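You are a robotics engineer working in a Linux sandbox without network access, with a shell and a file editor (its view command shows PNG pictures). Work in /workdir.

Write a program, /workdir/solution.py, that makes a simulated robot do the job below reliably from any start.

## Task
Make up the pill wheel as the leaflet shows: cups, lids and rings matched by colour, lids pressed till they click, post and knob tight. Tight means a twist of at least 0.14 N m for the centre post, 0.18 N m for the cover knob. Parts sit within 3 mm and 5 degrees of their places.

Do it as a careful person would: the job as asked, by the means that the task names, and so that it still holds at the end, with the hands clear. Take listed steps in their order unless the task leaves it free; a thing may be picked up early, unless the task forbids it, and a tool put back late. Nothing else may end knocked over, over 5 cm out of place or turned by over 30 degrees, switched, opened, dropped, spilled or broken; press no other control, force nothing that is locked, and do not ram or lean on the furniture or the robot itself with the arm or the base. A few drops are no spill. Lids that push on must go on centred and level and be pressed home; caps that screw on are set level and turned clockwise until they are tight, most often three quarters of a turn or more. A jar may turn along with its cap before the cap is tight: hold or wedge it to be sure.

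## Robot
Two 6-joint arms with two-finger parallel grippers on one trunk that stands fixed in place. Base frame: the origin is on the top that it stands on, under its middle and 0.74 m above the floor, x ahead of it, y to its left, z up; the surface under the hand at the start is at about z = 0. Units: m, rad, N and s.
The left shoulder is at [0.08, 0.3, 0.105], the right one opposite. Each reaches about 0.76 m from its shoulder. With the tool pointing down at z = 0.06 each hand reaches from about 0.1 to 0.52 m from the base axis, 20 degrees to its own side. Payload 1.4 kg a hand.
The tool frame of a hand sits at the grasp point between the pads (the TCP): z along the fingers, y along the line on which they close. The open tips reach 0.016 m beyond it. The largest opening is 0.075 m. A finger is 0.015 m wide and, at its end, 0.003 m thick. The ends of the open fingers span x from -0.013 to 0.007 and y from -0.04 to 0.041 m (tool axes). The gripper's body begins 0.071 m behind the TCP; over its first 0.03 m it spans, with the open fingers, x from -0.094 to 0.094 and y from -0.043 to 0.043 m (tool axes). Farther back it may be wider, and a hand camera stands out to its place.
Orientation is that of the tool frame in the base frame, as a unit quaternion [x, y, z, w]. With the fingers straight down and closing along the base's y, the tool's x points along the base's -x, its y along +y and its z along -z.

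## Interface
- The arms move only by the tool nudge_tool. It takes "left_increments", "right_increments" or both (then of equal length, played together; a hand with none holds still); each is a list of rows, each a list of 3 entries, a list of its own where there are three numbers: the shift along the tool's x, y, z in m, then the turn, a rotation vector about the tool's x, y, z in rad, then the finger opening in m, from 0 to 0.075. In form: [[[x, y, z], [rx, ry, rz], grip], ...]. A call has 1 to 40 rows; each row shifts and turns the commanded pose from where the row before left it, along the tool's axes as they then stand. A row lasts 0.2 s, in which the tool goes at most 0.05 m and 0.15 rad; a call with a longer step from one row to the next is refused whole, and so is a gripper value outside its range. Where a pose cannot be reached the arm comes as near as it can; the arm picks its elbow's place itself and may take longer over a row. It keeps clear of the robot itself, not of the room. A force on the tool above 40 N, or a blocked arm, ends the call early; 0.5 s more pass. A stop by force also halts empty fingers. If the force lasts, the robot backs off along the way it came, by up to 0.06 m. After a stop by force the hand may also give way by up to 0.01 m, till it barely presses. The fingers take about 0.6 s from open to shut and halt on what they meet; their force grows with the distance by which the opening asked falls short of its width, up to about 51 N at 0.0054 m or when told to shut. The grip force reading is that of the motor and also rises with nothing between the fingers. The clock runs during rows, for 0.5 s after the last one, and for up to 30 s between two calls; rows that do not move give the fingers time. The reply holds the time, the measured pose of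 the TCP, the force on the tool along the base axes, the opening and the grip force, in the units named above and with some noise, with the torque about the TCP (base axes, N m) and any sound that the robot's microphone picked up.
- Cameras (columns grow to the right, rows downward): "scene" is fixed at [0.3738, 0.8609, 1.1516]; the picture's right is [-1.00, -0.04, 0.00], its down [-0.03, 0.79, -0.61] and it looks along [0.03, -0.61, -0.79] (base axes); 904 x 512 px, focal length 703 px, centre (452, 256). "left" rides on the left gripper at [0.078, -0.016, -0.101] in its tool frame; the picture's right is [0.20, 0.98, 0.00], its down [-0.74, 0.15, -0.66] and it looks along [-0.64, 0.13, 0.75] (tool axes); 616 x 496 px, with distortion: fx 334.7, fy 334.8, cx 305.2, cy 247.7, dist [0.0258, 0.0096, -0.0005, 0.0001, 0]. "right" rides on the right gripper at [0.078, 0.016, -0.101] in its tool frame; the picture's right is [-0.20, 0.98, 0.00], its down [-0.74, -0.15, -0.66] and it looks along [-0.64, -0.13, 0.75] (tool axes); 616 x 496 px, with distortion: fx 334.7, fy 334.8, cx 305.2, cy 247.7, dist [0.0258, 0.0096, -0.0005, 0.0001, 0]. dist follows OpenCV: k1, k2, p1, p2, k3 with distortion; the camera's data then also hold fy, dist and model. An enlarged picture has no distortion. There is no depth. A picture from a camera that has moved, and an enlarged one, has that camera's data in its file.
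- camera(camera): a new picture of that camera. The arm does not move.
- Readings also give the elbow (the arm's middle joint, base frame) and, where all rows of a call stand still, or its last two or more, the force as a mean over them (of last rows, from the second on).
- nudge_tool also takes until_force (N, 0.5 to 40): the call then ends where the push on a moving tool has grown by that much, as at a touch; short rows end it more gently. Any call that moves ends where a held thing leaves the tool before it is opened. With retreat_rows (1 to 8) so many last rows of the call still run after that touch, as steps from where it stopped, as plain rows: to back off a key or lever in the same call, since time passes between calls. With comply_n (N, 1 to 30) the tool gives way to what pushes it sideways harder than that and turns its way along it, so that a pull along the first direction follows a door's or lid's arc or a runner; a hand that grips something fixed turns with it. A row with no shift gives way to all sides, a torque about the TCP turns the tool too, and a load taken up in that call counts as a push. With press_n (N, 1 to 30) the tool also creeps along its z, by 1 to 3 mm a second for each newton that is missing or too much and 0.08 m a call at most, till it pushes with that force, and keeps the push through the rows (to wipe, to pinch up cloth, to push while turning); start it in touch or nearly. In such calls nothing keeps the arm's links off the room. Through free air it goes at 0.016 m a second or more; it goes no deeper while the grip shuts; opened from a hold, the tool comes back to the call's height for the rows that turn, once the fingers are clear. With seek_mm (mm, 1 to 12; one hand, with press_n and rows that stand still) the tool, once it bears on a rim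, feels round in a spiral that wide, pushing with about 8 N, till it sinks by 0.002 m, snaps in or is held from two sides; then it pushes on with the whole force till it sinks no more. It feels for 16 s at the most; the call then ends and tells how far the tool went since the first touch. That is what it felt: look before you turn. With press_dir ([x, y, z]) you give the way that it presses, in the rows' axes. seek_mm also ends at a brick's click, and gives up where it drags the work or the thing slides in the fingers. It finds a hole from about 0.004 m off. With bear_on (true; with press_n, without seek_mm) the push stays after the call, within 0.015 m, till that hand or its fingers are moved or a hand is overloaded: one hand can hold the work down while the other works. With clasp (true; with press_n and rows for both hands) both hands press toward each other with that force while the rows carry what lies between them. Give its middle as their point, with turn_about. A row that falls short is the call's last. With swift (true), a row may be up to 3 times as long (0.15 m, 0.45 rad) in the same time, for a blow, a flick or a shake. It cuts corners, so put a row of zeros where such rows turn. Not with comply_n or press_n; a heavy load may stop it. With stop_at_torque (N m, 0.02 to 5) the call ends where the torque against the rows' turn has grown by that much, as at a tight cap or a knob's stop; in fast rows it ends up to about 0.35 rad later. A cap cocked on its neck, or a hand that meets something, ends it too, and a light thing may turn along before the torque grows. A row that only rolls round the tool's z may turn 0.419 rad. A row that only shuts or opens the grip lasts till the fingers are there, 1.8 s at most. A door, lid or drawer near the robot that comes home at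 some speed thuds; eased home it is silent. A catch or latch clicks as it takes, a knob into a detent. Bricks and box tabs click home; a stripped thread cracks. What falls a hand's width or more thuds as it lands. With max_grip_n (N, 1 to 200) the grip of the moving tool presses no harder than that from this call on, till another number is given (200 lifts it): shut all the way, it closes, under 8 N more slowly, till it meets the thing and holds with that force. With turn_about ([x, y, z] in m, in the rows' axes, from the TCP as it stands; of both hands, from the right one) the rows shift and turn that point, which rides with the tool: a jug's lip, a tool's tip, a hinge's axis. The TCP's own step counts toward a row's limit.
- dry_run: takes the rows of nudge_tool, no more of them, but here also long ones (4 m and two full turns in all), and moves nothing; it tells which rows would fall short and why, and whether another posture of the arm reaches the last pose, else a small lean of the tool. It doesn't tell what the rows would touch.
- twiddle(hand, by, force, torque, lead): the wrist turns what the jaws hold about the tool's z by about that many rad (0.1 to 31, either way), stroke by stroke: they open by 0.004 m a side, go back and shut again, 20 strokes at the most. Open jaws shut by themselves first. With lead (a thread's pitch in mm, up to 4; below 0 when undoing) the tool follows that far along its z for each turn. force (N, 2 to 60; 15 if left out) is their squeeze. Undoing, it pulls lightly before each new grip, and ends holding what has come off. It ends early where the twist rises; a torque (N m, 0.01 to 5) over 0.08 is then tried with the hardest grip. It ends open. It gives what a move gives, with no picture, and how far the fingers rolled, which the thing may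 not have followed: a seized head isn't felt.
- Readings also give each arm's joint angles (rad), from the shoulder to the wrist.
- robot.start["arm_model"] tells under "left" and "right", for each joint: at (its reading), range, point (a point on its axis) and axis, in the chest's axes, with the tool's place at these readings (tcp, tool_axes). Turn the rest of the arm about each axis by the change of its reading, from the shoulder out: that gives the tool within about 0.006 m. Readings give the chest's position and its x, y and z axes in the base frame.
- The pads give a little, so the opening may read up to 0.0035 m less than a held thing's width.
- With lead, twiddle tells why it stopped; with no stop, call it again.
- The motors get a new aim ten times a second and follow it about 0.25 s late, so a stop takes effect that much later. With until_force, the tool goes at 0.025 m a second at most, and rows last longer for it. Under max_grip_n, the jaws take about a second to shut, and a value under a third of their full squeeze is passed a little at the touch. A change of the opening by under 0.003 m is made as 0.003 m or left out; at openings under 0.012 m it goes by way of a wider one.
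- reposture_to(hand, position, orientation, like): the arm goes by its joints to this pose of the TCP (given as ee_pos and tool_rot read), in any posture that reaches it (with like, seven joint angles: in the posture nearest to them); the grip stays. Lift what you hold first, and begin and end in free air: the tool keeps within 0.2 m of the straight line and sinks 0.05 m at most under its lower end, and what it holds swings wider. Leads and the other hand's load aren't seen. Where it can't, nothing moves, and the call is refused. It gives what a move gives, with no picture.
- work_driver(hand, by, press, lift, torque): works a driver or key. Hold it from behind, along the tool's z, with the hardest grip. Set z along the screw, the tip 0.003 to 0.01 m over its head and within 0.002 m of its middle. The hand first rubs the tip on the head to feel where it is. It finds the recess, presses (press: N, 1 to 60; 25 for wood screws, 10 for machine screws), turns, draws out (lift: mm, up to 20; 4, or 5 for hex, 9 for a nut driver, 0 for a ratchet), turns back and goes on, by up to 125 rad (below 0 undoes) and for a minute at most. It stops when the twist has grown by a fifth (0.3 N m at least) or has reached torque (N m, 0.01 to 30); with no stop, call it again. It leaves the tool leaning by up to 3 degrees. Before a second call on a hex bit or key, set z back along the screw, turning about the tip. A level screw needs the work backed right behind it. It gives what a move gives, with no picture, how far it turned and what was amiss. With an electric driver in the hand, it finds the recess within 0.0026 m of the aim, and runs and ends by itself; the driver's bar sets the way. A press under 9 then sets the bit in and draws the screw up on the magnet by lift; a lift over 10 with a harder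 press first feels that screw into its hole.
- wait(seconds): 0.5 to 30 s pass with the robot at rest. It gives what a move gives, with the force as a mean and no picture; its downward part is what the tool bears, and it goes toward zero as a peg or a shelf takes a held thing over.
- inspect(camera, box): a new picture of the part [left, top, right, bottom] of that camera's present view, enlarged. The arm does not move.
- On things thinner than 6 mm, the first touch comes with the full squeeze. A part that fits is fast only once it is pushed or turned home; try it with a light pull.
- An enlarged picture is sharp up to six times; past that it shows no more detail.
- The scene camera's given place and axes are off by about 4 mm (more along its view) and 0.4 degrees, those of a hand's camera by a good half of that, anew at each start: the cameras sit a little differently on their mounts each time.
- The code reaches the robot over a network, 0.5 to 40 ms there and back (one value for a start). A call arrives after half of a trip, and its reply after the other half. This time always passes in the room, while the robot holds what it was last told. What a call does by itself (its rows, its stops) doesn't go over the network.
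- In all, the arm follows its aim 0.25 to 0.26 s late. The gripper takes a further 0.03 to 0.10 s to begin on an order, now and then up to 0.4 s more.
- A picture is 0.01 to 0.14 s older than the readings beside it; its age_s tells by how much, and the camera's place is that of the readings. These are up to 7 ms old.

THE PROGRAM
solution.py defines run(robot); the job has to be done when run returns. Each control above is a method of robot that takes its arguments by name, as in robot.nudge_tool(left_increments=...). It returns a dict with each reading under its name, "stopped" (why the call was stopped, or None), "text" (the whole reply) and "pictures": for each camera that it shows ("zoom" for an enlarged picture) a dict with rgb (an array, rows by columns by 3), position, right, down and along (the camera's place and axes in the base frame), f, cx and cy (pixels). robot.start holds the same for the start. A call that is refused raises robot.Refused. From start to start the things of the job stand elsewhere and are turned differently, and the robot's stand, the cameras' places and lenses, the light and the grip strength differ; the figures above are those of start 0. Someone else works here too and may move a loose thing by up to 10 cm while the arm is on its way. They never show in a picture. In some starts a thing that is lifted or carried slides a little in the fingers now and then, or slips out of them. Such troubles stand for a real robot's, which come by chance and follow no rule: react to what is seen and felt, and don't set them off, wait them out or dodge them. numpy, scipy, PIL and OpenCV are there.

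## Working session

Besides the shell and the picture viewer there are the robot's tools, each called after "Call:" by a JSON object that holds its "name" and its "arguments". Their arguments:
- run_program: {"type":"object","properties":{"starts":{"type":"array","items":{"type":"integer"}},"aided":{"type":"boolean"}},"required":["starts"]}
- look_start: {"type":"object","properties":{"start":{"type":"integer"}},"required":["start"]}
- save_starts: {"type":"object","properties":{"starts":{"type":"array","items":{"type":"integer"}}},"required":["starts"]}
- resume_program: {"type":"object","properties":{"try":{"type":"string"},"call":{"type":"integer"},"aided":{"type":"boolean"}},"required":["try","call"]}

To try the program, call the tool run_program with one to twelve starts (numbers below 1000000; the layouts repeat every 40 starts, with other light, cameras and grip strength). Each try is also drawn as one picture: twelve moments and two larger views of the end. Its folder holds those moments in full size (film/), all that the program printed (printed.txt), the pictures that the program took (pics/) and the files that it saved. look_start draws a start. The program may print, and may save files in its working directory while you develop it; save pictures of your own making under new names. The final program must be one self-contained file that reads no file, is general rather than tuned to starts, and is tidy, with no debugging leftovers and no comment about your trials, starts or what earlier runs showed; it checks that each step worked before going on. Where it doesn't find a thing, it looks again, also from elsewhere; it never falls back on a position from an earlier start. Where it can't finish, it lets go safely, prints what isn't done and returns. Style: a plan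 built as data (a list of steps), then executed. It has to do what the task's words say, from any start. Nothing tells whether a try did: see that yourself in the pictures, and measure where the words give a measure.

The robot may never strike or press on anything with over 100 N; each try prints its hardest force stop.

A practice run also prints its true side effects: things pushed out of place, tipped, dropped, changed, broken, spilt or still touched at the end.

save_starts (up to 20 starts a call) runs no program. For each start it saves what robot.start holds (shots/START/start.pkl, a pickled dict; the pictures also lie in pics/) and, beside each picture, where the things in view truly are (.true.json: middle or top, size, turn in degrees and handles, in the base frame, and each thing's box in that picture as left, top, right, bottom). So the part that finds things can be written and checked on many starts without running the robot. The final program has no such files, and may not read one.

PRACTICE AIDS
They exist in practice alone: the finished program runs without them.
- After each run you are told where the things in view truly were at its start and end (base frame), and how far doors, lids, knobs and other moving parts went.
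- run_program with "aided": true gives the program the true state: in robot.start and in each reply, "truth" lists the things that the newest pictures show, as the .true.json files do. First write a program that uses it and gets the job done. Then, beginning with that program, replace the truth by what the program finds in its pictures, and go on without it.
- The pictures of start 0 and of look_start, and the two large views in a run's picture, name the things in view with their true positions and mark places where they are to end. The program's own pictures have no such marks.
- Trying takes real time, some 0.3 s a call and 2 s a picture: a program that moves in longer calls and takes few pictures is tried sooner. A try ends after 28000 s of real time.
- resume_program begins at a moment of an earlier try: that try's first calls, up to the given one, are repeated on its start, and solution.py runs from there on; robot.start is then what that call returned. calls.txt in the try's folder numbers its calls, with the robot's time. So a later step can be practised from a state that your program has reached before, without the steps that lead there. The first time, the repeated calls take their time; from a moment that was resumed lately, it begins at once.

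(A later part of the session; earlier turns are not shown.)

```bash
cd /workdir && cat src/f_sight.py src/g_hands.py
```

```text
# ---------------------------------------------------------------- the hands' cameras

def fingertip(side, gap):
    """The last 16 mm of a finger, in the tool's axes."""
    corners = np.array([(6.2, 0.3, 16), (6.2, 3.1, 16), (-4.8, 0.3, 16), (-4.8, 3.1, 16),
                        (6.2, 0.8, 0), (6.2, 6.5, 0), (-20.5, 0.8, 0), (-20.5, 3.6, 0)]) / 1000
    return (corners + [0, gap / 2, 0]) * [1, side, 1]


def wheel_solids(table):
    """The coloured parts of the wheel as far as it is made up. They look pale through the cover."""
    solids = [(colour, rims(RING, ring_place(colour))) for colour in COLOURS]
    solids += [(thing.paint, thing.points + table.seat(thing))
               for thing in table.things if thing.fitted and thing.kind in ("cup", "lid")]
    veiled = table.cover.fitted or any(arm.load is table.cover for arm in table.arms)
    return [("pale " + paint if veiled else paint, points) for paint, points in solids]


def look_alikes(table, view, thing):
    """Outlines of the parts of the wheel that lie under the thing and have its colour."""
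    top = (thing.points + table.seat(thing))[:, 2].max()
    return [silhouette(view, table.wheel, points)[1] for paint, points in wheel_solids(table)
            if paint == thing.paint and points[:, 2].max() < top - 0.001]


def landmarks(table):
    """Loose things of bright colour whose places are known."""
    return [thing for thing in table.standing_things() if thing.kind in ("cup", "lid") and thing.upright and not thing.fitted]


def swivel_to_landmarks(view, table):
    """Turns the camera's pose till the colours in the picture lie on the landmarks."""
    marks = [(thing.paint, thing.middle) for thing in landmarks(table)]
    if table.wheel is not None:
        marks += [(colour, table.wheel @ (ring_place(colour) + UP * DECK)) for colour in COLOURS]
    reach, votes = 60, 0.0
    for paint, place in marks:
        if view.shows(place):
            blurred = cv2.GaussianBlur(view.mask(paint), (0, 0), min(40.0, 0.014 * view.scale(place)))
            padded = cv2.copyMakeBorder(blurred, *[reach] * 4, cv2.BORDER_CONSTANT, value=0)
            votes = votes + cv2.getRectSubPix(padded, (2 * reach + 1,) * 2, tuple(view.project(place) + reach))
    if np.max(votes) > 0:
        down, right = (np.array(np.unravel_index(np.argmax(votes), votes.shape)) - reach) / view.focal[::-1]
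        view.pose = view.pose @ Pose(turn([0.9 * down, -0.9 * right, 0]), np.zeros(3))


def sightings(view, table):
    """Landmarks in the picture: place on the table, place in the camera's axes, and the worth of that distance."""
    swivel_to_landmarks(view, table)
    found = []
    if table.wheel is not None and view.shows(table.wheel.p):
        pose, share = fit(view, wheel_solids(table), table.wheel, 0.012, 0.06)
        if share > 0.5:
            found += [(table.wheel @ spot, pose @ spot, 1.0) for spot in (ring_place(colour) + UP * DECK for colour in COLOURS)]
    for thing in landmarks(table):
        if view.shows(thing.middle, 0.025) and view.scale(thing.middle) > 900:
            guess, score = match(view, thing.paint, thing.points, thing.pose, 0.02)
            pose, share = fit(view, [(thing.paint, thing.points)], guess, 0.006, 1e-4)
            if score > 0.6 and share > 0.7:
                found.append((thing.middle, pose @ thing.points.mean(0), 0.25))
    return [(place, view.pose.inverse() @ seen, worth) for place, seen, worth in found]


def mount_offset(arm, view):
    """Where the open fingertips show in the picture, against where they should."""
    guess = view.pose @ arm.lens(arm.errors).inverse()
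    pose, share = fit(view, [("dark", fingertip(side, arm.opening)) for side in (-1, 1)], guess, 0.004, 1e-4)
    return (guess.inverse() @ pose).p if share > 0.5 else None


def solve_errors(arm, records):
    def misses(errors):
        parts = [errors / ERROR_SPREAD]
        for reading, places, seen, worth in records:
            miss = (arm.true_pose(reading, errors) @ arm.lens(errors)).inverse() @ places - seen
            rays = seen / np.linalg.norm(seen, axis=1, keepdims=True)
            miss -= rays * (miss * rays).sum(1, keepdims=True) * (1 - worth[:, None])
            parts.append(miss.ravel() / 0.0012)
        return np.concatenate(parts)

    solution = least_squares(misses, arm.errors, loss="soft_l1", x_scale=ERROR_SPREAD, max_nfev=25)
    arm.errors = solution.x
    return float(np.median(np.abs(solution.fun[len(ERROR_SPREAD):]))) * 0.0012


def vantage(table, arm, place, pitch, lean, roll, distances=(0.115, 0.15)):
    """A pose from which the hand's camera has the place well in view, or None."""
    room = Room(table, arm)
    swing = bearing(place - arm.root)
    for back, short in itertools.product(distances, (0.0, 0.04, -0.04, 0.08)):
        axes = wrist_axes(swing, pitch, lean, roll) @ FINGERS_DOWN
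        pose = Pose(axes, place - short * heading(swing) - axes @ [-0.015, 0, back])
        sight = np.linspace([*arm.mount.p, 0.0], [*(pose.inverse() @ place), 0.02], 24)[6:]
        unhidden = not arm.calibrated or gap_to_balls(sight, hand_balls(WIDE_OPEN, arm.sign)) > 0
        if unhidden and arm.reserve(pose) > 0.05 and room.at(pose, WIDE_OPEN) > 0.035 and passable(table, arm, pose):
            return pose
    return None


def calibrate(table, arm, centres):
    """Looks at the landmarks round one of the centres from several sides, and finds what the readings are off by."""
    postures = [(0.1, 0, 0), (0.1, 0, -0.8), (0.15, 0, -1.6), (0.15, 0.45, -1.5), (0.65, 0, 0), (0.15, -0.45, 1.5),
                (0.15, 0, 1.6), (0.1, 0, 0.8), (0.35, 0.3, 0.3), (0.35, -0.3, -0.3)]
    records, scatter = [], 1.0
    arm.jaws(WIDE_OPEN)
    offsets = []
    for posture in postures:
        pose = next(filter(None, (vantage(table, arm, centre, *posture) for centre in centres)), None)
        if pose is None:
            continue
        travel(table, arm, pose)
        view = arm.look()
        offset = mount_offset(arm, view)
        if offset is not None:
            offsets.append(arm.mount_shift - offset)
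            arm.mount_shift = np.median(offsets, axis=0)
        found = sightings(view, table)
        if found:
            records.append((arm.reading, *(np.array(column) for column in zip(*found))))
            scatter = solve_errors(arm, records)
    if len(records) < 3 or scatter > 0.002 or not offsets:
        raise Trouble(f"the {arm.side} arm could not be calibrated")
    arm.calibrated = True


def lookouts(table, place, distances):
    """Takes a hand to one pose after another from which its camera sees the place."""
    for arm in sorted(table.arms, key=lambda arm: span(arm.root, place) - 0.15 * arm.sign):
        for roll in (0.0, 0.8, -0.8) if arm.calibrated else ():
            poses = (vantage(table, arm, place, pitch, 0.0, roll, distances) for pitch in (0.0, 0.3, 0.55, 0.8))
            pose = next((pose for pose in poses if pose is not None), None)
            if pose is not None:
                arm.gap = WIDE_OPEN
                travel(table, arm, pose)
                yield arm


def search(table, found, near):
    """Looks round until found() holds: with the scene camera, then with the hands' cameras from place to place."""
    survey(table, table.scene)
    if found():
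        return True
    for arm in table.arms:
        park(table, arm)
    survey(table, table.scene)
    places = [np.array([x, y, 0.0]) for x in (0.08, 0.23, 0.42, 0.62) for y in (-0.3, -0.08, 0.13, 0.34, 0.55)]
    for place in [near * [1, 1, 0]] + sorted(places, key=lambda place: span(place, near)):
        for arm in itertools.islice(lookouts(table, place, (0.16, 0.2, 0.25)), 2):
            survey(table, arm)
            if found():
                return True
    return False


def examine(table, thing):
    """Looks at the thing from near by until it is plain whether it stands, or which way it lies."""
    for arm in lookouts(table, thing.middle, (0.11, 0.15)):
        found = readings(arm.look(thing.middle, 0.055), thing, thing.middle * [1, 1, 0])
        score, best = found[0]
        if score > 0.5 and all(score - other > 0.08 for other, rival in found if rival.R[:, 2] @ best.R[:, 2] < 0.5):
            thing.pose = best
            return
        if score < 0.3:
            break
    table.lose(thing)
    raise Trouble(f"the {thing} is not where it was")


def track_wheel(table, arm):
    """Finds the wheel anew in the hand's picture, near where it was; tells whether that worked."""
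    view = arm.look()
    hidden = [] if arm.load is None else [silhouette(view, arm.pose @ arm.hold, arm.load.points)[1]]
    level = standing(table.wheel.p, bearing(table.wheel.R[:, 0]))
    pose, share = fit(view, wheel_solids(table), level, 0.008, np.array([0.008, 0.008, 0.08]), hidden)
    if share > 0.35:
        table.move_wheel(pose)
    return share > 0.35


def refind_wheel(table, arm):
    """Finds the wheel after it has been moved."""
    if not any(find_wheel(table, eye, eye.look()) for eye in (arm, table.scene)):
        table.lose_wheel()
        raise Trouble("the wheel is not where it was")


# ---------------------------------------------------------------- taking and setting down

TIP_HEIGHTS = {"cup": 0.013, "lid": 0.003, "knob": 0.0035, "post": 0.022, "cover": 0.0455}  # over the thing's underside
SQUEEZE = {"cup": 14, "lid": 16, "knob": 22, "post": 25, "cover": 30}
PAD = np.array([0.001, 0.0, 0.010])
FINGER_ENDS = np.array([[0.007, 0.0, 0.016], [-0.005, 0.0, 0.016]])
SIGHT_LINE = np.array([-0.66, 0.0, 1.0])  # along which the hand's camera sees a held thing
LEEWAY = 0.007  # between each finger and the thing, on the way down
HOVER = 0.045
ROOMY = 0.014
YAWS = np.radians(np.arange(0, 360, 10))
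PITCHES = (0.0, -0.25, 0.15, 0.3, 0.45, 0.6, 0.7, *np.arange(0.8, 1.13, 0.03), *np.arange(1.145, 1.27, 0.015))


def grasp_pose(thing, pose, yaw, pitch, higher=0.0):
    """The tool's pose for pinching the thing across its axis; higher up and nearer the tips where reach is short."""
    axes = facing(yaw, pitch)
    if pose.tilt < 0.4:
        pinch, tips = pose.p, pose.p[2] + TIP_HEIGHTS[thing.kind] + higher
    else:
        pinch = pose @ (UP * 0.7 * BULK[thing.kind][0][2])
        tips = pinch[2] - 0.008
    place = pinch - axes @ (PAD + [0, 0, min(higher, 0.005)])
    return Pose(axes, np.array([place[0], place[1], tips - (FINGER_ENDS @ axes[2]).min()]))


def merit(arm, room, pose, gap, least_reserve=0.02):
    """How good a pose is to work at; None if it won't do."""
    reserve = arm.reserve(pose)
    if reserve < least_reserve:
        return None
    space = min(room.at(pose, gap), room.at(arm.nearest(above(pose, 0.025), 0.02), gap) - 0.002)
    if space < 0.003:
        return None
    return min(space, ROOMY) / ROOMY + 0.6 * min(reserve / 0.15, 1) - 0.02 * abs(arm.joints(pose)[5])


def grasps(table, arm, thing, pose, pitches, least_reserve=0.02):
    """The ways for this arm to take the thing, best first: merit and (yaw, pitch, higher)."""
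    room = Room(table, arm, thing, pose)
    along = bearing(pose.R[:, 2])
    yaws = YAWS + bearing(pose.p - arm.root) if pose.tilt < 0.4 else (along, along + np.pi)
    found = []
    for yaw, pitch in itertools.product(yaws, pitches):
        for higher in (0.0, 0.004, 0.007, 0.009) if thing.kind in ("cup", "cover") and pitch > 0.7 else (0.0,):
            tool = grasp_pose(thing, pose, yaw, pitch, higher)
            worth = merit(arm, room, tool, thing.width + 2 * LEEWAY, least_reserve)
            if worth is not None:
                worth -= sum(max(0.0, 0.6 - np.linalg.norm(turn_vector(axes.T @ tool.R))) for by, axes in thing.tried if by is arm)
                found.append((worth - 0.5 * abs(pitch) - (higher / 0.0105) ** 2, (yaw, pitch, higher)))
    return sorted(found, reverse=True)


def lower_onto(arm, thing, goal):
    """Lines the open fingers up well over the thing and brings them down round it, in corrected steps."""
    clear = (thing.pose @ thing.points)[:, 2].max() + 0.012 - (goal @ FINGER_ENDS)[:, 2].min()
    for height in np.linspace(clear, 0.0, int(clear / 0.009) + 2)[:-1]:
        step = arm.nearest(above(goal, height), 0.02)
        arm.settle(step, 0.002 if height == clear else 0.003, tries=3)
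        if abs((arm.pose.inverse() @ step).p[1]) > (arm.gap - thing.width) / 2 - 0.002:
            raise Trouble(f"the hand does not line up with the {thing}")
    arm.settle(goal, 0.0012)
    if np.linalg.norm(arm.pose.p - goal.p) > 0.005:
        raise Trouble(f"the hand does not get down to the {thing}")


def seen_in_hand(arm):
    """The load's pose in the tool's axes as the camera has it, or None. It can only slide and rock between the pads."""
    thing = arm.load
    view = arm.look(arm.pose @ (arm.hold @ thing.points.mean(0)), 0.038)
    view.pose = arm.lens(arm.errors)
    pose, share = locate(view, thing, arm.hold, np.array([0.003, 0.0005, 0.005]), np.array([0.005, 0.08, 0.005]))
    return pose if share > 0.5 else None


def check_hold(arm):
    """Notes how the load has slid since it was taken; tells whether it still sits well enough."""
    if not arm.grips(arm.load):
        raise Trouble(f"the {arm.load} has slipped out")
    before, now = arm.hold_as_seen, seen_in_hand(arm)
    if before is None or now is None:
        return True
    slid = now @ before.inverse()
    shift, rocked = np.linalg.norm(slid @ arm.hold.p - arm.hold.p), np.linalg.norm(turn_vector(slid.R))
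    if shift > 0.0012 or rocked > 0.03:
        arm.hold, arm.hold_as_seen = slid @ arm.hold, now
    return shift < 0.004 and rocked < 0.1


def take(table, arm, thing, way):
    """Takes the thing and lifts it a little."""
    goal, room = grasp_pose(thing, thing.pose, *way), Room(table, arm, thing, thing.pose)
    arm.gap = thing.width + 2 * LEEWAY
    if room.at(goal, arm.gap + LEEWAY) > min(ROOMY, room.at(goal, arm.gap) - 0.001):
        arm.gap += LEEWAY
    thing.tried += ((arm, goal.R),)
    travel(table, arm, above(goal, HOVER))
    view = arm.look(thing.middle, 0.045)
    pose, share = pinpoint(view, thing, thing.pose, look_alikes(table, view, thing) if table.on_wheel(thing.middle) else ())
    if share < thing.least_share:
        table.lose(thing)
        raise Trouble(f"the {thing} is not where it was")
    thing.pose, goal = pose, grasp_pose(thing, pose, *way)
    if min(arm.reserve(goal), Room(table, arm, thing, pose).at(goal, arm.gap)) < 0.0:
        raise Trouble(f"the {thing} has to be taken another way")
    lower_onto(arm, thing, goal)
    arm.jaws(0, max_grip_n=SQUEEZE[thing.kind])
    if not arm.grips(thing):
        table.lose(thing)
        raise Trouble(f"the fingers missed the {thing}")
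    hold, middle = arm.pose.inverse() @ thing.pose, thing.points.mean(0)
    arm.load, arm.hold, thing.tried = thing, hold.shifted([0, -(hold @ middle)[1], 0]), ()
    arm.hold_as_seen = seen_in_hand(arm)
    if arm.hold_as_seen is not None:
        miss = (arm.hold_as_seen @ middle - arm.hold @ middle) * [1, 0, 1]
        arm.hold = arm.hold.shifted(miss - 0.35 * miss[2] * SIGHT_LINE)
    arm.rise(0.02)


def let_go(arm, leeway):
    thing, arm.load = arm.load, None
    thing.pose = arm.pose @ arm.hold
    arm.jaws(thing.width + 2 * leeway)


def free_spots(table, thing, near):
    """Places among the known things that have room for this one, best first."""
    grid = np.array(list(itertools.product(np.arange(0.08, 0.56, 0.02), np.arange(-0.16, 0.7, 0.02))))
    edges = ConvexHull(table.ground).equations
    pillars = table.pillars(without=thing)
    space = (np.linalg.norm(grid[:, None] - pillars[:, :2], axis=2) - pillars[:, 2]).min(1) - thing.radius
    reach = np.linalg.norm(grid - table.left.root[:2], axis=1)
    elbow_room = np.min([np.linalg.norm(grid - place[:2], axis=1) for place in (table.left.root, table.right.root, MAST[0])], axis=0)
    usable = ((grid @ edges[:, :2].T + edges[:, 2]).max(1) < 0) & (space > 0.015) & (elbow_room > 0.16) & (reach < 0.46)
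    worth = 12 * np.minimum(space, 0.045) - np.linalg.norm(grid - near[:2], axis=1) - 2 * np.maximum(reach - 0.42, 0)
    return [np.append(grid[index], 0.0) for index in np.argsort(-worth) if usable[index]]


def raising_grasps(table, arm, thing, pose, least_reserve=0.02):
    """The ways to take a lying thing that let the hand stand it up."""
    ways = grasps(table, arm, thing, pose, (0.83, 0.78, 0.88, -0.6), least_reserve)
    return [(worth, way) for worth, way in ways if facing(*way[:2])[:, 2] @ pose.R[:, 2] < 0]


def handy_grasps(table, thing, pose, least):
    """The ways in which the left hand can go on with the thing from this pose with ease."""
    left = table.left
    ways = grasps(table, left, thing, pose, (0.0,), 0.12) if pose.tilt < 0.4 else raising_grasps(table, left, thing, pose, 0.08)
    return [way for worth, way in ways if worth + 0.5 * abs(way[1]) > least]


def parking(table, arm, attitude):
    """Where to set the load down, in that attitude, so that the left hand can go on with it; else where it came from."""
    thing, room = arm.load, Room(table, arm, arm.load, floor=-0.02)
    for least, spot in itertools.product((1.4, 1.0), free_spots(table, thing, thing.pose.p)):
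        options = []
        for yaw in YAWS[::2]:
            pose = standing(spot, yaw) @ attitude
            worth = merit(arm, room, pose @ arm.hold.inverse(), thing.width + 2 * LEEWAY, 0.06)
            if worth is not None and worth > least:
                options.append((worth, yaw))
        for _, yaw in sorted(options, reverse=True)[:1 if attitude.tilt < 0.4 else None]:
            pose = standing(spot, yaw) @ attitude
            if handy_grasps(table, thing, pose, least) and passable(table, arm, pose @ arm.hold.inverse(), 0.025):
                return pose
    return thing.pose


def set_down(table, arm, attitude):
    thing, place = arm.load, parking(table, arm, attitude)
    goal = place @ arm.hold.inverse()
    travel(table, arm, above(goal, 0.025))
    if not arm.grips(thing):
        raise Trouble(f"the {thing} has slipped out")
    arm.settle(arm.nearest(above(goal, 0.012), 0.02), 0.002)
    arm.press(2, 0.022)
    let_go(arm, LEEWAY)
    thing.pose = Pose(place.R, np.append(thing.pose.p[:2], place.p[2]))
    arm.rise(HOVER)


def moves(table, thing):
    """Which arm may take the thing and how, best first, and the attitude to set it down in; None if it can go on the wheel."""
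    def ranked(ways_of):
        found = [(worth, way, arm) for arm in table.arms if arm.calibrated for worth, way in ways_of(arm)]
        return [(arm, way) for _, way, arm in sorted(found, key=lambda option: -option[0])]

    upright = standing([0.0, 0.0, 0.0])
    level = thing.upright and not table.on_wheel(thing.middle)
    if level:
        yield from ((table.left, way, None) for way in handy_grasps(table, thing, thing.pose, 0.95))
    if not thing.upright:
        yield from ((arm, way, upright) for arm, way in ranked(lambda arm: raising_grasps(table, arm, thing, thing.pose)))
    for arm, way in ranked(lambda arm: grasps(table, arm, thing, thing.pose, PITCHES)):
        ready = level and arm is table.left and way[1] == 0.0
        yield arm, way, None if ready else upright if thing.upright else lying(thing, (0.0, 0.0), 0.0)


def next_move(table, thing):
    """The best of the moves that the robot's own body allows."""
    barred = []
    for arm, way, attitude in moves(table, thing):
        goal = grasp_pose(thing, thing.pose, *way)
        if all(by is not arm or np.linalg.norm(turn_vector(axes.T @ goal.R)) > 0.2 for by, axes in barred):
            if passable(table, arm, goal, HOVER):
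                return arm, way, attitude
            barred.append((arm, goal.R))
    raise Trouble(f"no hand can take the {thing}")


def bring(table, thing):
    """Gets the thing into the left hand, upright and held from straight above."""
    survey(table, table.scene)
    for _ in range(4):
        if thing is table.post or not thing.upright:
            examine(table, thing)
        arm, way, attitude = next_move(table, thing)
        take(table, arm, thing, way)
        if attitude is None:
            return
        set_down(table, arm, attitude)
    raise Trouble(f"the {thing} could not be brought within reach")
```

```bash
cd /workdir && cat src/h_fit.py src/i_plan.py; cat dev/trace.py; cat dev/aid.py; cat dev/build.sh; cat dev/res.sh
```

```text
# ---------------------------------------------------------------- fitting

# Heights over the seat: where a part is lined up, where it is held up if it misses its place, and where it
# comes to rest before it is turned or pressed home.
LINE_UP = {"post": 0.05, "cup": 0.05, "lid": 0.05, "cover": 0.082, "knob": 0.04}
ENTRY = {"post": 0.011, "cup": 0.009, "lid": 0.0065, "cover": 0.026, "knob": 0.0085}
REST = {"post": 0.005, "cup": 0.0, "lid": 0.0015, "cover": 0.0, "knob": 0.0052}
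FEELERS = np.array([(0.6, 0), (1.8, 0), (-0.6, 0), (0.6, 1.2), (0.6, -1.2), (0.6, 0), (3, 0), (-1.8, 0)]) / 1000
BESIDE_THE_BORE = (0.0, 0.0045)
TIGHT = {"post": 0.14, "knob": 0.18}
RELEASE = 0.004
PRESS_LEAN = 0.23  # puts the wrist over the fingertips, so that it does not give way sideways
STROKE_START, STROKE = 1.9, 3.8
STROKE_BEND = 0.06  # rad for a metre of reach


def best_yaw(table, arm, thing, pose_at, gap, drop):
    """The turn about the upright that leaves the hand most room and its joints most play."""
    room, options = Room(table, arm, thing), []
    for yaw in YAWS:
        pose = pose_at(yaw)
        space, reserve = min(room.at(pose, gap), 0.008), min(arm.reserve(pose), 0.15)
        if reserve > 0.02 and space > 0:
            options.append((100 * space + 2 * reserve - 0.02 * abs(arm.joints(pose)[5]), yaw))
    for _, yaw in sorted(options, reverse=True):
        if passable(table, arm, pose_at(yaw), drop):
            return yaw
    raise Trouble(f"the hand cannot reach the place for the {thing}")


def height_on_axis(table, thing):
    """How far over its seat the left hand's camera sees a part; None if it doesn't see it centred there."""
    arm = table.left
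    swivel = turn(UP * np.copysign(0.7, -arm.joints(arm.pose)[5]))
    for attempt in range(3):
        if attempt:
            travel(table, arm, Pose(swivel @ arm.pose.R, arm.pose.p))
        if track_wheel(table, arm):
            seat = standing(table.wheel @ table.seat(thing))
            view = arm.look(seat @ thing.points.mean(0), 0.04)
            pose, share = locate(view, thing, seat, np.array([0.0006, 0.0006, 0.006]), hidden_by=look_alikes(table, view, thing))
            if share > thing.least_share and span(pose.p, seat.p) < 0.0025:
                return pose.p[2] - seat.p[2]
    return None


def sits(table, thing):
    height = height_on_axis(table, thing)
    return height is not None and height < REST[thing.kind] + 0.003


def over_seat(table, height, yaw, aside=(0.0, 0.0)):
    """The left tool's pose that holds its load that high over the seat, and aside along the tool's x and y."""
    arm = table.left
    pose = standing(table.wheel @ (table.seat(arm.load) + UP * height), yaw) @ arm.hold.inverse()
    return pose.shifted(pose.R[:, :2] @ aside)


def line_up(table, thing):
    """Carries the part over its seat; returns its turn there."""
    arm = table.left
    for _ in range(3):
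        yaw = best_yaw(table, arm, thing, lambda yaw: over_seat(table, REST[thing.kind], yaw), thing.width + 2 * RELEASE,
                       LINE_UP[thing.kind])
        travel(table, arm, over_seat(table, LINE_UP[thing.kind], yaw))
        if not check_hold(arm):
            raise Trouble(f"the {thing} has slid in the fingers")
        if track_wheel(table, arm):
            return yaw
        refind_wheel(table, arm)
    raise Trouble("the wheel is not in sight")


def touch(table, yaw, aside):
    """Lowers the load till it bears; returns its height over the seat there, as the camera has it."""
    arm, entry = table.left, ENTRY[table.left.load.kind]
    arm.settle(over_seat(table, entry + 0.008, yaw, aside), 0.0012, tries=3)
    if not track_wheel(table, arm):
        raise Trouble("the wheel is not where it was")
    arm.settle(over_seat(table, entry + 0.003, yaw, aside), 0.0006, tries=6)
    arm.press(3, entry + 0.004)
    track_wheel(table, arm)
    return (arm.pose @ arm.hold).p[2] - (table.wheel @ table.seat(arm.load))[2]


def set_on(table, thing):
    """Lowers the part onto its seat, a little to one side or another, until it is seen to sink in."""
    arm, entry, rest = table.left, ENTRY[thing.kind], REST[thing.kind]
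    yaw = line_up(table, thing)
    if thing.kind in TIGHT:
        # These sink in by little, so a touch on top of the stud first gauges how they sit in the fingers.
        lower = touch(table, yaw, BESIDE_THE_BORE) - entry
        arm.hold = arm.hold.shifted(lower * UP + np.clip(lower, -0.002, 0.002) * (SIGHT_LINE - UP))
        arm.rise(0.012)
    # Among open cups a lid looks a little higher than it is.
    bias = 0.00013 * sum(not lid.fitted for lid in table.lids.values()) if thing.kind == "lid" else 0.0
    for attempt, aside in enumerate(FEELERS):
        if touch(table, yaw, aside) - bias < rest + (0.42 + 0.025 * attempt) * (entry - rest) or arm.clicked:
            return
        arm.rise(LINE_UP[thing.kind] - entry)
        if not check_hold(arm):
            break
    raise Trouble(f"the {thing} does not go into its place")


def place(table, thing):
    """Puts a part on its seat and checks that it sits there."""
    if thing.fitted:
        return
    arm = table.left
    bring(table, thing)
    arm.clicked = False
    set_on(table, thing)
    let_go(arm, RELEASE)
    thing.fitted = True
    table.move_wheel(table.wheel)
    arm.rise(0.03)
    if not arm.clicked and not sits(table, thing):
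        thing.fitted = False
        raise Trouble(f"the {thing} does not sit in its place")


def press_home(table, lid):
    """Presses the lid's middle with the shut fingertips until it clicks; one that doesn't is set on anew."""
    arm = table.left

    def over_lid(height, yaw):
        axes = facing(yaw, PRESS_LEAN)
        return Pose(axes, table.wheel @ (table.seat(lid) + UP * (BULK["lid"][0][2] + height)) - axes @ FINGER_ENDS[0])

    place(table, lid)
    arm.jaws(0, max_grip_n=10)
    yaw = best_yaw(table, arm, lid, lambda yaw: over_lid(0.0, yaw), 0.0, 0.02)
    travel(table, arm, over_lid(0.02, yaw))
    if not track_wheel(table, arm):
        refind_wheel(table, arm)
        raise Trouble("the wheel has been moved")
    arm.settle(over_lid(0.007, yaw), 0.001)
    for force in (16, 23, 30):
        arm.press(force)
        if arm.clicked:
            break
    arm.rise(0.035)
    if not arm.clicked:
        lid.fitted = False
        raise Trouble(f"the {lid} has not clicked")
    arm.jaws(lid.width + 2 * LEEWAY)
    if not sits(table, lid):
        raise Trouble(f"the {lid.paint} cup has tipped under the push")


def screw_tight(table, thing):
    """Turns the part clockwise, stroke by stroke, until two strokes in a row end at the twist that is needed."""
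    arm = table.left

    def on_axis(yaw):
        return grasp_pose(thing, standing(table.wheel @ (table.seat(thing) + UP * 0.0025)), yaw, 0.0)

    def arc(by):
        """Clockwise round the wheel's axis."""
        return [on_axis(yaw) for yaw in bearing(-arm.pose.R[:, 0]) - np.linspace(0, by, int(abs(by) / 0.12) + 2)[1:]]

    def stroke():
        """The push that holds the wheel still bends the arm up, so the hand leans against that."""
        lean = turn(np.cross(UP, table.wheel.p - arm.root) * STROKE_BEND)
        return [Pose(lean @ pose.R, np.append(pose.p[:2], arm.pose.p[2])) for pose in arc(STROKE)]

    stops = 0
    for _ in range(16):
        arm.follow(arc(arm.joints(arm.pose)[5] - STROKE_START))
        if not track_wheel(table, arm):
            raise Trouble("the wheel is not where it was")
        arm.settle(arc(0.0)[-1], 0.001, tries=3)
        arm.jaws(0, max_grip_n=45)
        if not arm.grips(thing):
            raise Trouble(f"the fingers missed the {thing}")
        stopped = arm.follow(stroke(), press_n=9, stop_at_torque=TIGHT[thing.kind] + 0.08)
        arm.press(1, 0.0)
        arm.jaws(thing.width + 2 * LEEWAY)
        stops = stops + 1 if stopped else 0
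        if stops == 2:
            break
    arm.rise(0.03)
    if stops < 2 or (height_on_axis(table, thing) or 0.0) > 0.0025:
        raise Trouble(f"the {thing} is not tight")


# ---------------------------------------------------------------- the plan

def look_round(table, _):
    """Draws the arms in, away from the wall, swings them out of the picture, and finds what stands on the table."""
    find_leaflet(table, table.scene.look())
    for arm in table.arms:
        swing, _, *posture = to_polar(arm.root, arm.pose)
        arm.move(from_polar(arm.root, [swing, TUCKED, *posture]), 0.03)
        go(table, arm, from_polar(arm.root, [1.6 * arm.sign, TUCKED, 0.13, 0, 0, 0]))
    find_leaflet(table, table.scene.look())
    for arm in table.arms:
        park(table, arm)
    survey(table, table.scene)
    if table.wheel is None:
        go(table, table.left, from_polar(table.left.root, [0.0, TUCKED, 0.13, 0, 0, 0]))


def calibrate_arm(table, arm):
    survey(table, table.scene)
    places = sorted((thing.middle for thing in landmarks(table)), key=lambda place: span(place, arm.root))
    if not places:
        raise Trouble(f"the {arm.side} arm has nothing to be calibrated on")
    middle = np.median(places, axis=0) if table.wheel is None else table.wheel.p
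    calibrate(table, arm, [middle] if arm is table.left else np.linspace(np.median(places[:6], axis=0), middle, 4))


def find_all(table, _):
    if not search(table, lambda: table.wheel is not None and not table.missing(), table.last_seen):
        raise Trouble("not found: " + ", ".join(map(str, table.missing() or ["the wheel"])))


def free_hand(table, arm):
    """Sets down what the hand still holds, opens it and lifts it."""
    thing = arm.load
    if thing is not None:
        arm.jaws(0)
        if arm.grips(thing):
            arm.rise(0.02)
            set_down(table, arm, standing([0.0, 0.0, 0.0]) if (arm.pose @ arm.hold).tilt < 0.8 else lying(thing, (0.0, 0.0), 0.0))
        else:
            thing.pose, arm.load = arm.pose @ arm.hold, None
            table.lose(thing)
    if arm.opening < 0.04:
        arm.jaws(arm.opening + 2 * RELEASE)
    if arm.pose.p[2] < 0.11:
        arm.rise(0.11 - arm.pose.p[2])


def withdraw(table, arm):
    free_hand(table, arm)
    park(table, arm)


def recover(table):
    """After a mishap: frees the hands, and finds what has gone astray."""
    for arm in table.arms:
        free_hand(table, arm)
    if table.left.calibrated and (table.wheel is None or table.missing()):
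        find_all(table, None)


def carry_out(table, plan):
    """Runs the steps in order, each up to six times; returns those that are not done."""
    for index, (action, subject, aim) in enumerate(plan):
        for attempt in range(6):
            try:
                if attempt and action is not withdraw:
                    recover(table)
                action(table, subject)
                break
            except (Trouble, table.robot.Refused) as trouble:
                print(f"{aim}: {trouble}")
        else:
            return plan[index:]
    return []


def preparation(table):
    return [(look_round, None, "look round"),
            (calibrate_arm, table.left, "calibrate the left arm"),
            (calibrate_arm, table.right, "calibrate the right arm"),
            (find_all, None, "find the parts")]


def assembly(table):
    """The leaflet's steps. Near parts go first, which clears the way to the far ones."""
    def nearest_first(things):
        return sorted(things.values(), key=lambda thing: span(thing.pose.p, table.left.root))

    plan = [(place, table.post, "set the post on"), (screw_tight, table.post, "screw the post tight")]
    plan += [(place, cup, f"put the {cup} in its ring") for cup in nearest_first(table.cups)]
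    for lid in nearest_first(table.lids):
        plan += [(place, lid, f"set the {lid} on"), (press_home, lid, f"press the {lid} home")]
    return plan + [(place, table.cover, "put the cover on"), (place, table.knob, "set the knob on"),
                   (screw_tight, table.knob, "screw the knob tight")]


def run(robot):
    table = Table(robot)
    undone = carry_out(table, preparation(table)) or carry_out(table, assembly(table))
    for arm in table.arms:
        undone += carry_out(table, [(withdraw, arm, f"take the {arm.side} hand away")])
    print("Not done: " + ", ".join(aim for _, _, aim in undone) if undone else "The pill wheel is made up.")
import time as _time, traceback
import builtins
_LOG=open('trace.txt','w')
def print(*a,**k):
    builtins.print(*a,file=_LOG,flush=True)
    if len(a)==1 and not str(a[0]).startswith(('[',' ')) or 'MOVED' in str(a[1:2]) or a[0]=='cpu': builtins.print(*a)
SPY=TABLE=None; HELD=set()
_tinit=Table.__init__
def _ti(self,robot):
    global TABLE
    _tinit(self,robot); TABLE=self
Table.__init__=_ti
def _stamp():
    return f"[{SPY.n:4d} {SPY.t:6.1f}s]"
class Spy:
    def __init__(s,robot): s._r=robot; s.start=robot.start; s.n=0; s.t=0; s.Refused=robot.Refused; soak(robot.start)
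    def __getattr__(s,name):
        f=getattr(s._r,name)
        def call(**k):
            s.n+=1; r=f(**k)
            for t in r.get('truth',[]):
                o=TRUTH.get(t['name']); held=TABLE is not None and any(a.load is not None and tname(a.load)==t['name'] for a in TABLE.arms)
                if held: HELD.add(t['name'])
                elif t['name'] in HELD: HELD.discard(t['name'])
                elif o and t['name']!='pill wheel base' and np.linalg.norm(np.subtract(o['centre'],t['centre']))>0.02 and t['centre'][2]<0.035: print(_stamp(),'   MOVED',t['name'],o['centre'],t['centre'],o['yaw'],t['yaw'],t['tilt'])
                elif o and t['name']=='pill wheel base' and np.linalg.norm(np.subtract(o['centre'],t['centre']))>0.02: print(_stamp(),'   MOVED',t['name'],o['centre'],t['centre'])
            soak(r); s.t=r.get('time_s',s.t)
            if r.get('stopped'): print(_stamp(),'   stopped:',r['stopped'])
            for l in r.get('text','').split('\n'):
                if not l.startswith(('left_','right_','chest','time_s','left joints','right joints','stopped')) and name not in('camera','inspect','dry_run') and l: print(_stamp(),'   ',l[:200])
            return r
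        return call
def _fmt(a):
    if isinstance(a,Arm): return a.side
    if isinstance(a,Thing): return str(a)
    if isinstance(a,Pose): return f"P{a.p*1000}t{np.degrees(a.tilt):.0f}"
    if isinstance(a,(Table,Camera)) or callable(a): return ''
    if isinstance(a,tuple): return '('+' '.join(_fmt(x) for x in a)+')'
    if isinstance(a,(float,np.floating)): return f"{a:.4f}"
    return str(a)
_depth=0
def _wrap(name,after=None,quiet=False):
    f=globals()[name]
    def g(*a,**k):
        global _depth
        if not quiet: print(_stamp(),' '*_depth+name,*[x for x in map(_fmt,a) if x])
        _depth+=1
        try: r=f(*a,**k)
        finally: _depth-=1
        if after:
            try: after(r,*a)
            except Exception as e: print(_stamp(),'trace error',name,repr(e))
        return r
    g.__name__=name; globals()[name]=g
def _off(thing):
    t=TRUTH.get(tname(thing))
    if t is None or thing.pose is None: return f"{thing}: {'None' if thing.pose is None else thing.pose.p*1000} truth {t and t['centre']}"
    c=np.array(t['centre']); mid=thing.pose@(UP*BULK[thing.kind][-1][2]/2)
    return f"{thing}: off {(mid-c)*1000} tilt {np.degrees(thing.pose.tilt):.0f}/{t['tilt']}"
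def _say(*a): print(_stamp(),' '*_depth+'  ->',*a)
def _report(r,table,*a):
    w=TRUTH.get('pill wheel base')
    _say('wheel',table.wheel and (table.wheel.p*1000,round(np.degrees(bearing(table.wheel.R[:,0])))),w and (w['centre'],w['yaw']-90),'leaflet',table.leaflet and (table.leaflet.p*1000,round(np.degrees(bearing(table.leaflet.R[:,0])))))
    for t in table.things: print('      ',_off(t))
_wrap('look_round',_report); _wrap('find_all',lambda r,table,*a:(_say('missing',table.missing())))
_wrap('calibrate',lambda r,table,arm,*a:_say(arm.errors*1000,arm.mount_shift*1000))
_wrap('solve_errors',lambda r,arm,rec:_say('scatter %.2f'%(r*1000),len(rec[-1][1])),True)
_wrap('examine',lambda r,table,th:_say(_off(th),np.degrees(bearing(th.pose.R[:,2])),TRUTH.get(tname(th),{}).get('yaw')))
_wrap('take',lambda r,table,arm,th,way:_say(_off(th),'open',arm.opening,'seen',arm.hold_as_seen is not None and (arm.hold_as_seen.p-arm.hold.p)*1000))
_wrap('set_down',lambda r,table,arm,att:None)
_wrap('let_go',lambda r,arm,l:None,True)
_wrap('set_on')
_wrap('touch',lambda r,table,yaw,aside:_say('touch',table.left.load,np.array(aside)*1000,'at',table.left.pose.R.T@((table.left.pose@table.left.hold).p-table.wheel@table.seat(table.left.load))*[1000,1000,-1000]),True)
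_wrap('passable',lambda r,table,arm,goal,*a:None if r else _say('barred',arm.side,goal.p*1000,round(np.degrees(bearing(-goal.R[:,0]))),round(180-np.degrees(goal.tilt))),True)
_press=Arm.press
def _p(self,force,*a):
    p=self.pose; _press(self,force,*a)
    if force>10: _say('press',force,'moved',(p.inverse()@self.pose).p*1000,'F',self.reply['left_contact_force'],'yaw',round(np.degrees(bearing(-p.R[:,0]))))
Arm.press=_p
_wrap('check_hold',lambda r,arm:None if r else _say('hold bad'),True)
_wrap('track_wheel',lambda r,table,arm:None if r else _say('track failed'),True)
_wrap('height_on_axis',lambda r,table,th:_say('height',r and round(r*1000,1),'truth',[TRUTH.get(tname(th),{}).get(k) for k in('foot_top_z','tilt')]),True)
for _n in ('refind_wheel','search','recover','press_home','screw_tight'): _wrap(_n)
_wrap('place',lambda r,table,th:checkpoint(SPY,table,str(th).replace(' ','_')))
_pin=pinpoint
def pinpoint(view,thing,guess,hidden_by=()):
    pose,share=_pin(view,thing,guess,hidden_by)
    if __import__('sys')._getframe(1).f_code.co_name=='take':
        top=SHAPES[thing.kind][-1][1]
        inner=view.project(pose@rims(((0.004,top),(0.007,top),(0.01,top)))); rim=view.project(pose@rims(((0.0142,top),)))
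        _say('pin',thing,'shift',(pose.p-guess.p)*1000,'share %.2f'%share,'hollow %.2f'%(np.median(sample(view.val,inner))/np.median(sample(view.val,rim))))
    return pose,share
_move=Arm.move; ERR=[]
def _m(self,goal,*a,**o):
    r=_move(self,goal,*a,**o); ERR.append(np.round((self.pose.inverse()@goal).p*1000).astype(int).tolist()); return r
Arm.move=_m
_lower=lower_onto
def lower_onto(arm,thing,goal):
    ERR.clear()
    try: _lower(arm,thing,goal)
    finally: _say('lower gap %.0f res %.2f'%((arm.gap-thing.width)*500,arm.reserve(goal)),str(ERR).replace(' ',''))
_follow=Arm.follow
def _f(self,path,**o):
    z=self.pose.p[2]; r=_follow(self,path,**o)
    if 'stop_at_torque' in o: _say('stroke z %.1f -> %.1f'%((z-TABLE.wheel.p[2])*1000,(self.pose.p[2]-TABLE.wheel.p[2])*1000),'off %.1f'%(span(self.pose.p,TABLE.wheel.p)*1000),'wheel %.1f'%np.degrees(bearing(TABLE.wheel.R[:,0])),self.reply['left_ft_torque'][2],self.reply['left_contact_force'],self.opening,r)
    return r
Arm.follow=_f
FITS=[]; _fit=fit; _vinit=View.__init__
def _vi(self,*a):
    _vinit(self,*a); self.n=SPY.n if SPY else 0; self.g=a[1:]
View.__init__=_vi
def fit(view,solids,guess,slack,sway,hidden_by=()):
    r=_fit(view,solids,guess,slack,sway,hidden_by); fr=__import__('sys')._getframe(1); who=[]
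    while fr is not None and len(who)<4:
        if fr.f_code.co_name not in('g','<genexpr>','<lambda>') and fr.f_code.co_name not in who: who.append(fr.f_code.co_name)
        fr=fr.f_back
    FITS.append(dict(n=view.n,who=who,share=float(r[1]),cam=pose_out(view.pose),gains=view.g,guess=pose_out(guess),pose=pose_out(r[0]),slack=slack,sway=sway,hidden=list(hidden_by),solids=[(p,SOL.setdefault(q.tobytes(),q)) for p,q in solids]))
    return r
SOL={}
_run=run
def run(robot):
    global SPY
    SPY=Spy(robot); t0=_time.process_time()
    try: _run(SPY)
    except Exception: traceback.print_exc(file=__import__('sys').stdout)
    pickle.dump(FITS,open('fits.pkl','wb'))
    print('cpu',round(_time.process_time()-t0),'calls',SPY.n,'time',SPY.t)
import pickle
np.set_printoptions(precision=2,suppress=True,linewidth=170)
TRUTH={}
def soak(r):
    for t in r.get('truth',[]): TRUTH[t['name']]=t
    return r
def tname(t): return {'cup':t.paint+' pill cup','lid':t.paint+' cup lid','post':'centre post','cover':'clear cover','knob':'cover knob'}[t.kind]
def tpose(thing):
    t=TRUTH[tname(thing)]; c=np.array(t['centre'],float)
    if thing.kind=='post' and c[2]<0.02:
        a=heading(np.radians(t['yaw'])); print('post truth',t); return None
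    c[2]=t['foot_top_z'][0]; return standing(c)
def truth_table(robot,table):
    soak(robot.start); soak(robot.camera(camera='scene'))
    for th in table.things:
        if tname(th) in TRUTH: th.pose=tpose(th)
    table.ground+=[th.pose.p[:2].tolist() for th in table.things if th.pose is not None]
    t=TRUTH['pill wheel base']; table.wheel=standing([*t['centre'][:2],0],np.radians(t['yaw']-90))
    table.leaflet=standing(table.wheel@np.array([-0.22,0.13,0])if False else table.wheel.p+0.23*heading(np.radians(t['yaw']+90))+0.13*heading(np.radians(t['yaw'])),np.radians(t['yaw']-90))
def show(arm,tag=''):
    r=arm.reply; h=arm.side; P=arm.pose
    extra=[l for l in r['text'].split('\n') if not l.startswith(('left_','right_','chest','time_s','left joints','right joints','stopped'))]
    print(f"{tag:14s} t={r['time_s']} p={P.p*1000} tilt={np.degrees(Pose(P.R@FINGERS_DOWN,P.p).tilt):.1f} yaw={np.degrees(bearing(-P.R[:,0])):.0f} F={r[h+'_contact_force']} T={r[h+'_ft_torque']} o={r[h+'_opening']} g={r[h+'_grip_force']}",r['stopped'] or '',extra or '')
class Spy:
    def __init__(s,robot): s._r=robot; s.start=robot.start; s.n=0
    def __getattr__(s,name):
        f=getattr(s._r,name)
        def call(**k):
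            s.n+=1; return soak(f(**k))
        return call
def pose_out(p): return None if p is None else (p.R.tolist(),p.p.tolist())
def pose_in(p): return None if p is None else Pose(np.array(p[0]),np.array(p[1]))
def checkpoint(robot,table,tag):
    st=dict(n=robot.n,ground=[list(map(float,g)) for g in table.ground],wheel=pose_out(table.wheel),leaflet=pose_out(table.leaflet),things=[(pose_out(t.pose),t.fitted) for t in table.things],
      arms=[dict(errors=a.errors.tolist(),cal=a.calibrated,gap=float(a.gap),load=None if a.load is None else table.things.index(a.load),hold=pose_out(a.hold),mount=pose_out(a.mount),shift=a.mount_shift.tolist()) for a in table.arms])
    open(f'ck_{tag}.txt','w').write(repr(st))
def restore(robot,st):
    robot.start=dict(robot.wait(seconds=0.5)); robot.start['pictures']={n:robot.camera(camera=n)['pictures'][n] for n in('scene','left','right')}
    robot.n+=st['n']
    table=Table(robot); table.wheel=pose_in(st['wheel']); table.leaflet=pose_in(st['leaflet'])
    for t,(p,f) in zip(table.things,st['things']): t.pose=pose_in(p); t.fitted=f
    table.ground=st.get('ground') or table.ground+[th.pose.p[:2].tolist() for th in table.things if th.pose is not None]
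    for a,d in zip(table.arms,st['arms']):
        a.errors=np.array(d['errors']); a.calibrated=d['cal']; a.gap=d['gap']; a.load=None if d['load'] is None else table.things[d['load']]; a.hold=pose_in(d['hold']); a.mount=pose_in(d['mount']); a.mount_shift=np.array(d['shift'])
    return table
def tshow(*names):
    for n in names:
        t=TRUTH.get(n); print('   truth',n,t and (t['centre'],t['yaw'],t['tilt'],t['foot_top_z'],{k:v for k,v in t.items() if k not in('name','centre','size','yaw','tilt','foot_top_z','box')}))
#!/bin/bash
# usage: build.sh [extra dev files]
cd /workdir; cat src/*.py "$@" > solution.py; python -m py_compile solution.py
#!/bin/bash
# usage: res.sh checkpoint-file dev-file...
cd /workdir; ck=$1; shift; (cat src/*.py dev/aid.py; echo "CK=$(cat $ck)"; cat "$@") > solution.py; python -m py_compile solution.py
```

```bash
cd /workdir && ls runs/047_start3124 | head -30; grep -v "dolly" runs/047_start3124/trace.txt | tail -50 | cut -c1-260; echo ======; grep -n "yellow cup" runs/047_start3145/trace.txt | head -30 | cut -c1-260
```

```text
calls.txt
ck_blue_cup.txt
ck_blue_lid.txt
ck_green_cup.txt
ck_green_lid.txt
ck_orange_cup.txt
ck_orange_lid.txt
ck_pink_cup.txt
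ck_pink_lid.txt
ck_post.txt
ck_purple_cup.txt
ck_purple_lid.txt
ck_red_cup.txt
ck_red_lid.txt
ck_yellow_cup.txt
ck_yellow_lid.txt
film
film.png
fits.pkl
pics
printed.txt
solution.py
trace.txt
[ 876  999.4s]    -> height 2.0 truth [[0.037, 0.048], 0]
[ 876  999.4s] press_home green lid
[ 876  999.4s]  place green lid
[ 884 1012.7s]    -> press 16 moved [1.8  0.34 8.42] F [1.7, -1.2, 10.2] yaw -30
[ 885 1014.8s]     heard: snap
[ 885 1014.8s]    -> press 23 moved [ 1.25 -0.03  1.33] F [-2.7, 1.6, 19.4] yaw -30
[ 891 1019.7s]    -> height 0.6 truth [[0.036, 0.047], 0]
[ 891 1019.7s] place orange lid
[ 895 1028.9s]  take right orange lid (0.5735 0.0000 0.0000)
[ 898 1035.3s]     -> pin orange lid shift [-1.42  2.05  0.04] share 0.97 hollow 0.92
[ 904 1041.1s]     -> lower gap 10 res 0.61 [[-2,0,0],[-3,0,-2],[2,1,0],[1,0,2],[-1,0,0],[0,0,0]]
[ 907 1044.8s]    -> orange lid: off [  5.69   1.77 -15.7 ] tilt 0/0 open 0.035 seen [-0.29  0.59  0.23]
[ 907 1044.8s]  set_down right P[0. 0. 0.]t0
[ 917 1060.8s]  take left orange lid (-1.1256 0.0000 0.0000)
[ 920 1069.2s]     -> pin orange lid shift [0.9  0.17 2.6 ] share 1.00 hollow 0.98
[ 925 1074.1s]     -> lower gap 10 res 0.21 [[0,-1,0],[-1,0,1],[2,0,1],[-1,0,-2],[0,-1,-1]]
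[ 928 1077.8s]    -> orange lid: off [  8.04   2.56 -12.9 ] tilt 0/0 open 0.0348 seen [ 0.06 -0.01 -0.3 ]
[ 928 1077.8s]  set_on orange lid
[ 944 1092.8s]     -> touch orange lid [0.6 0. ] at [0.72 0.48 1.14]
[ 948 1095.6s]    -> height 0.6 truth [[0.037, 0.048], 0]
[ 948 1095.6s] press_home orange lid
[ 948 1095.6s]  place orange lid
[ 957 1106.1s]     heard: snap
[ 957 1106.1s]    -> press 16 moved [ 1.82 -0.16  9.32] F [2.0, 0.0, 12.2] yaw -20
[ 962 1109.9s]    -> height 0.4 truth [[0.036, 0.047], 0]
[ 962 1109.9s] place cover
[ 965 1109.9s]  take left cover (-0.2655 1.2050 0.0040)
[ 968 1115.1s]     -> pin cover shift [-14.56  -2.74   5.22] share 0.83 hollow 0.99
[ 978 1124.9s]     -> lower gap 10 res 0.18 [[-9,-4,-3],[-3,0,-1],[10,0,3],[4,1,0],[1,0,1],[-6,0,-2],[2,2,0],[-5,-1,-1],[-4,0,-1],[-1,0,0]]
put the cover on: the fingers missed the cover
[ 979 1127.8s] recover
[ 981 1130.4s]  find_all None
[ 981 1130.4s]   search [0.76 0.1  0.  ]
[ 983 1130.4s]    -> missing []
[ 983 1130.4s] place cover
put the cover on: no hand can take the cover
[ 985 1130.4s] recover
[ 987 1134.6s] place cover
put the cover on: no hand can take the cover
[ 989 1134.6s] recover
[ 991 1139.0s] place cover
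put the cover on: no hand can take the cover
[ 993 1139.0s] recover
[ 995 1142.9s] place cover
put the cover on: no hand can take the cover
[ 997 1142.9s] recover
[ 998 1145.9s] place cover
put the cover on: no hand can take the cover
Not done: put the cover on, set the knob on, screw the knob tight
cpu 151 calls 1002 time 1155.3
======
6:       yellow cup: off [-1.96 -1.82 -0.02] tilt 0/0
132:[ 490  667.2s] place yellow cup
133:[ 492  667.2s]  take left yellow cup (0.0299 0.9800 0.0040)
134:[ 495  676.6s]     -> pin yellow cup shift [7.12 1.19 4.62] share 0.89 hollow 0.51
136:put the yellow cup in its ring: the fingers missed the yellow cup
141:[ 510  692.9s] place yellow cup
142:[ 513  692.9s]  take left yellow cup (0.0305 1.0100 0.0070)
143:[ 516  699.2s]     -> pin yellow cup shift [10.76  0.81  4.61] share 0.89 hollow 0.51
144:put the yellow cup in its ring: the yellow cup has to be taken another way
146:[ 517  700.2s] place yellow cup
147:put the yellow cup in its ring: no hand can take the yellow cup
149:[ 520  704.6s] place yellow cup
150:put the yellow cup in its ring: no hand can take the yellow cup
152:[ 523  709.3s] place yellow cup
153:put the yellow cup in its ring: no hand can take the yellow cup
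155:[ 526  713.5s] place yellow cup
156:put the yellow cup in its ring: no hand can take the yellow cup
157:Not done: put the yellow cup in its ring, put the green cup in its ring, set the red lid on, press the red lid home, set the purple lid on, press the purple lid home, set the orange lid on, press the orange lid home, set the pink lid on, press the pink lid
```

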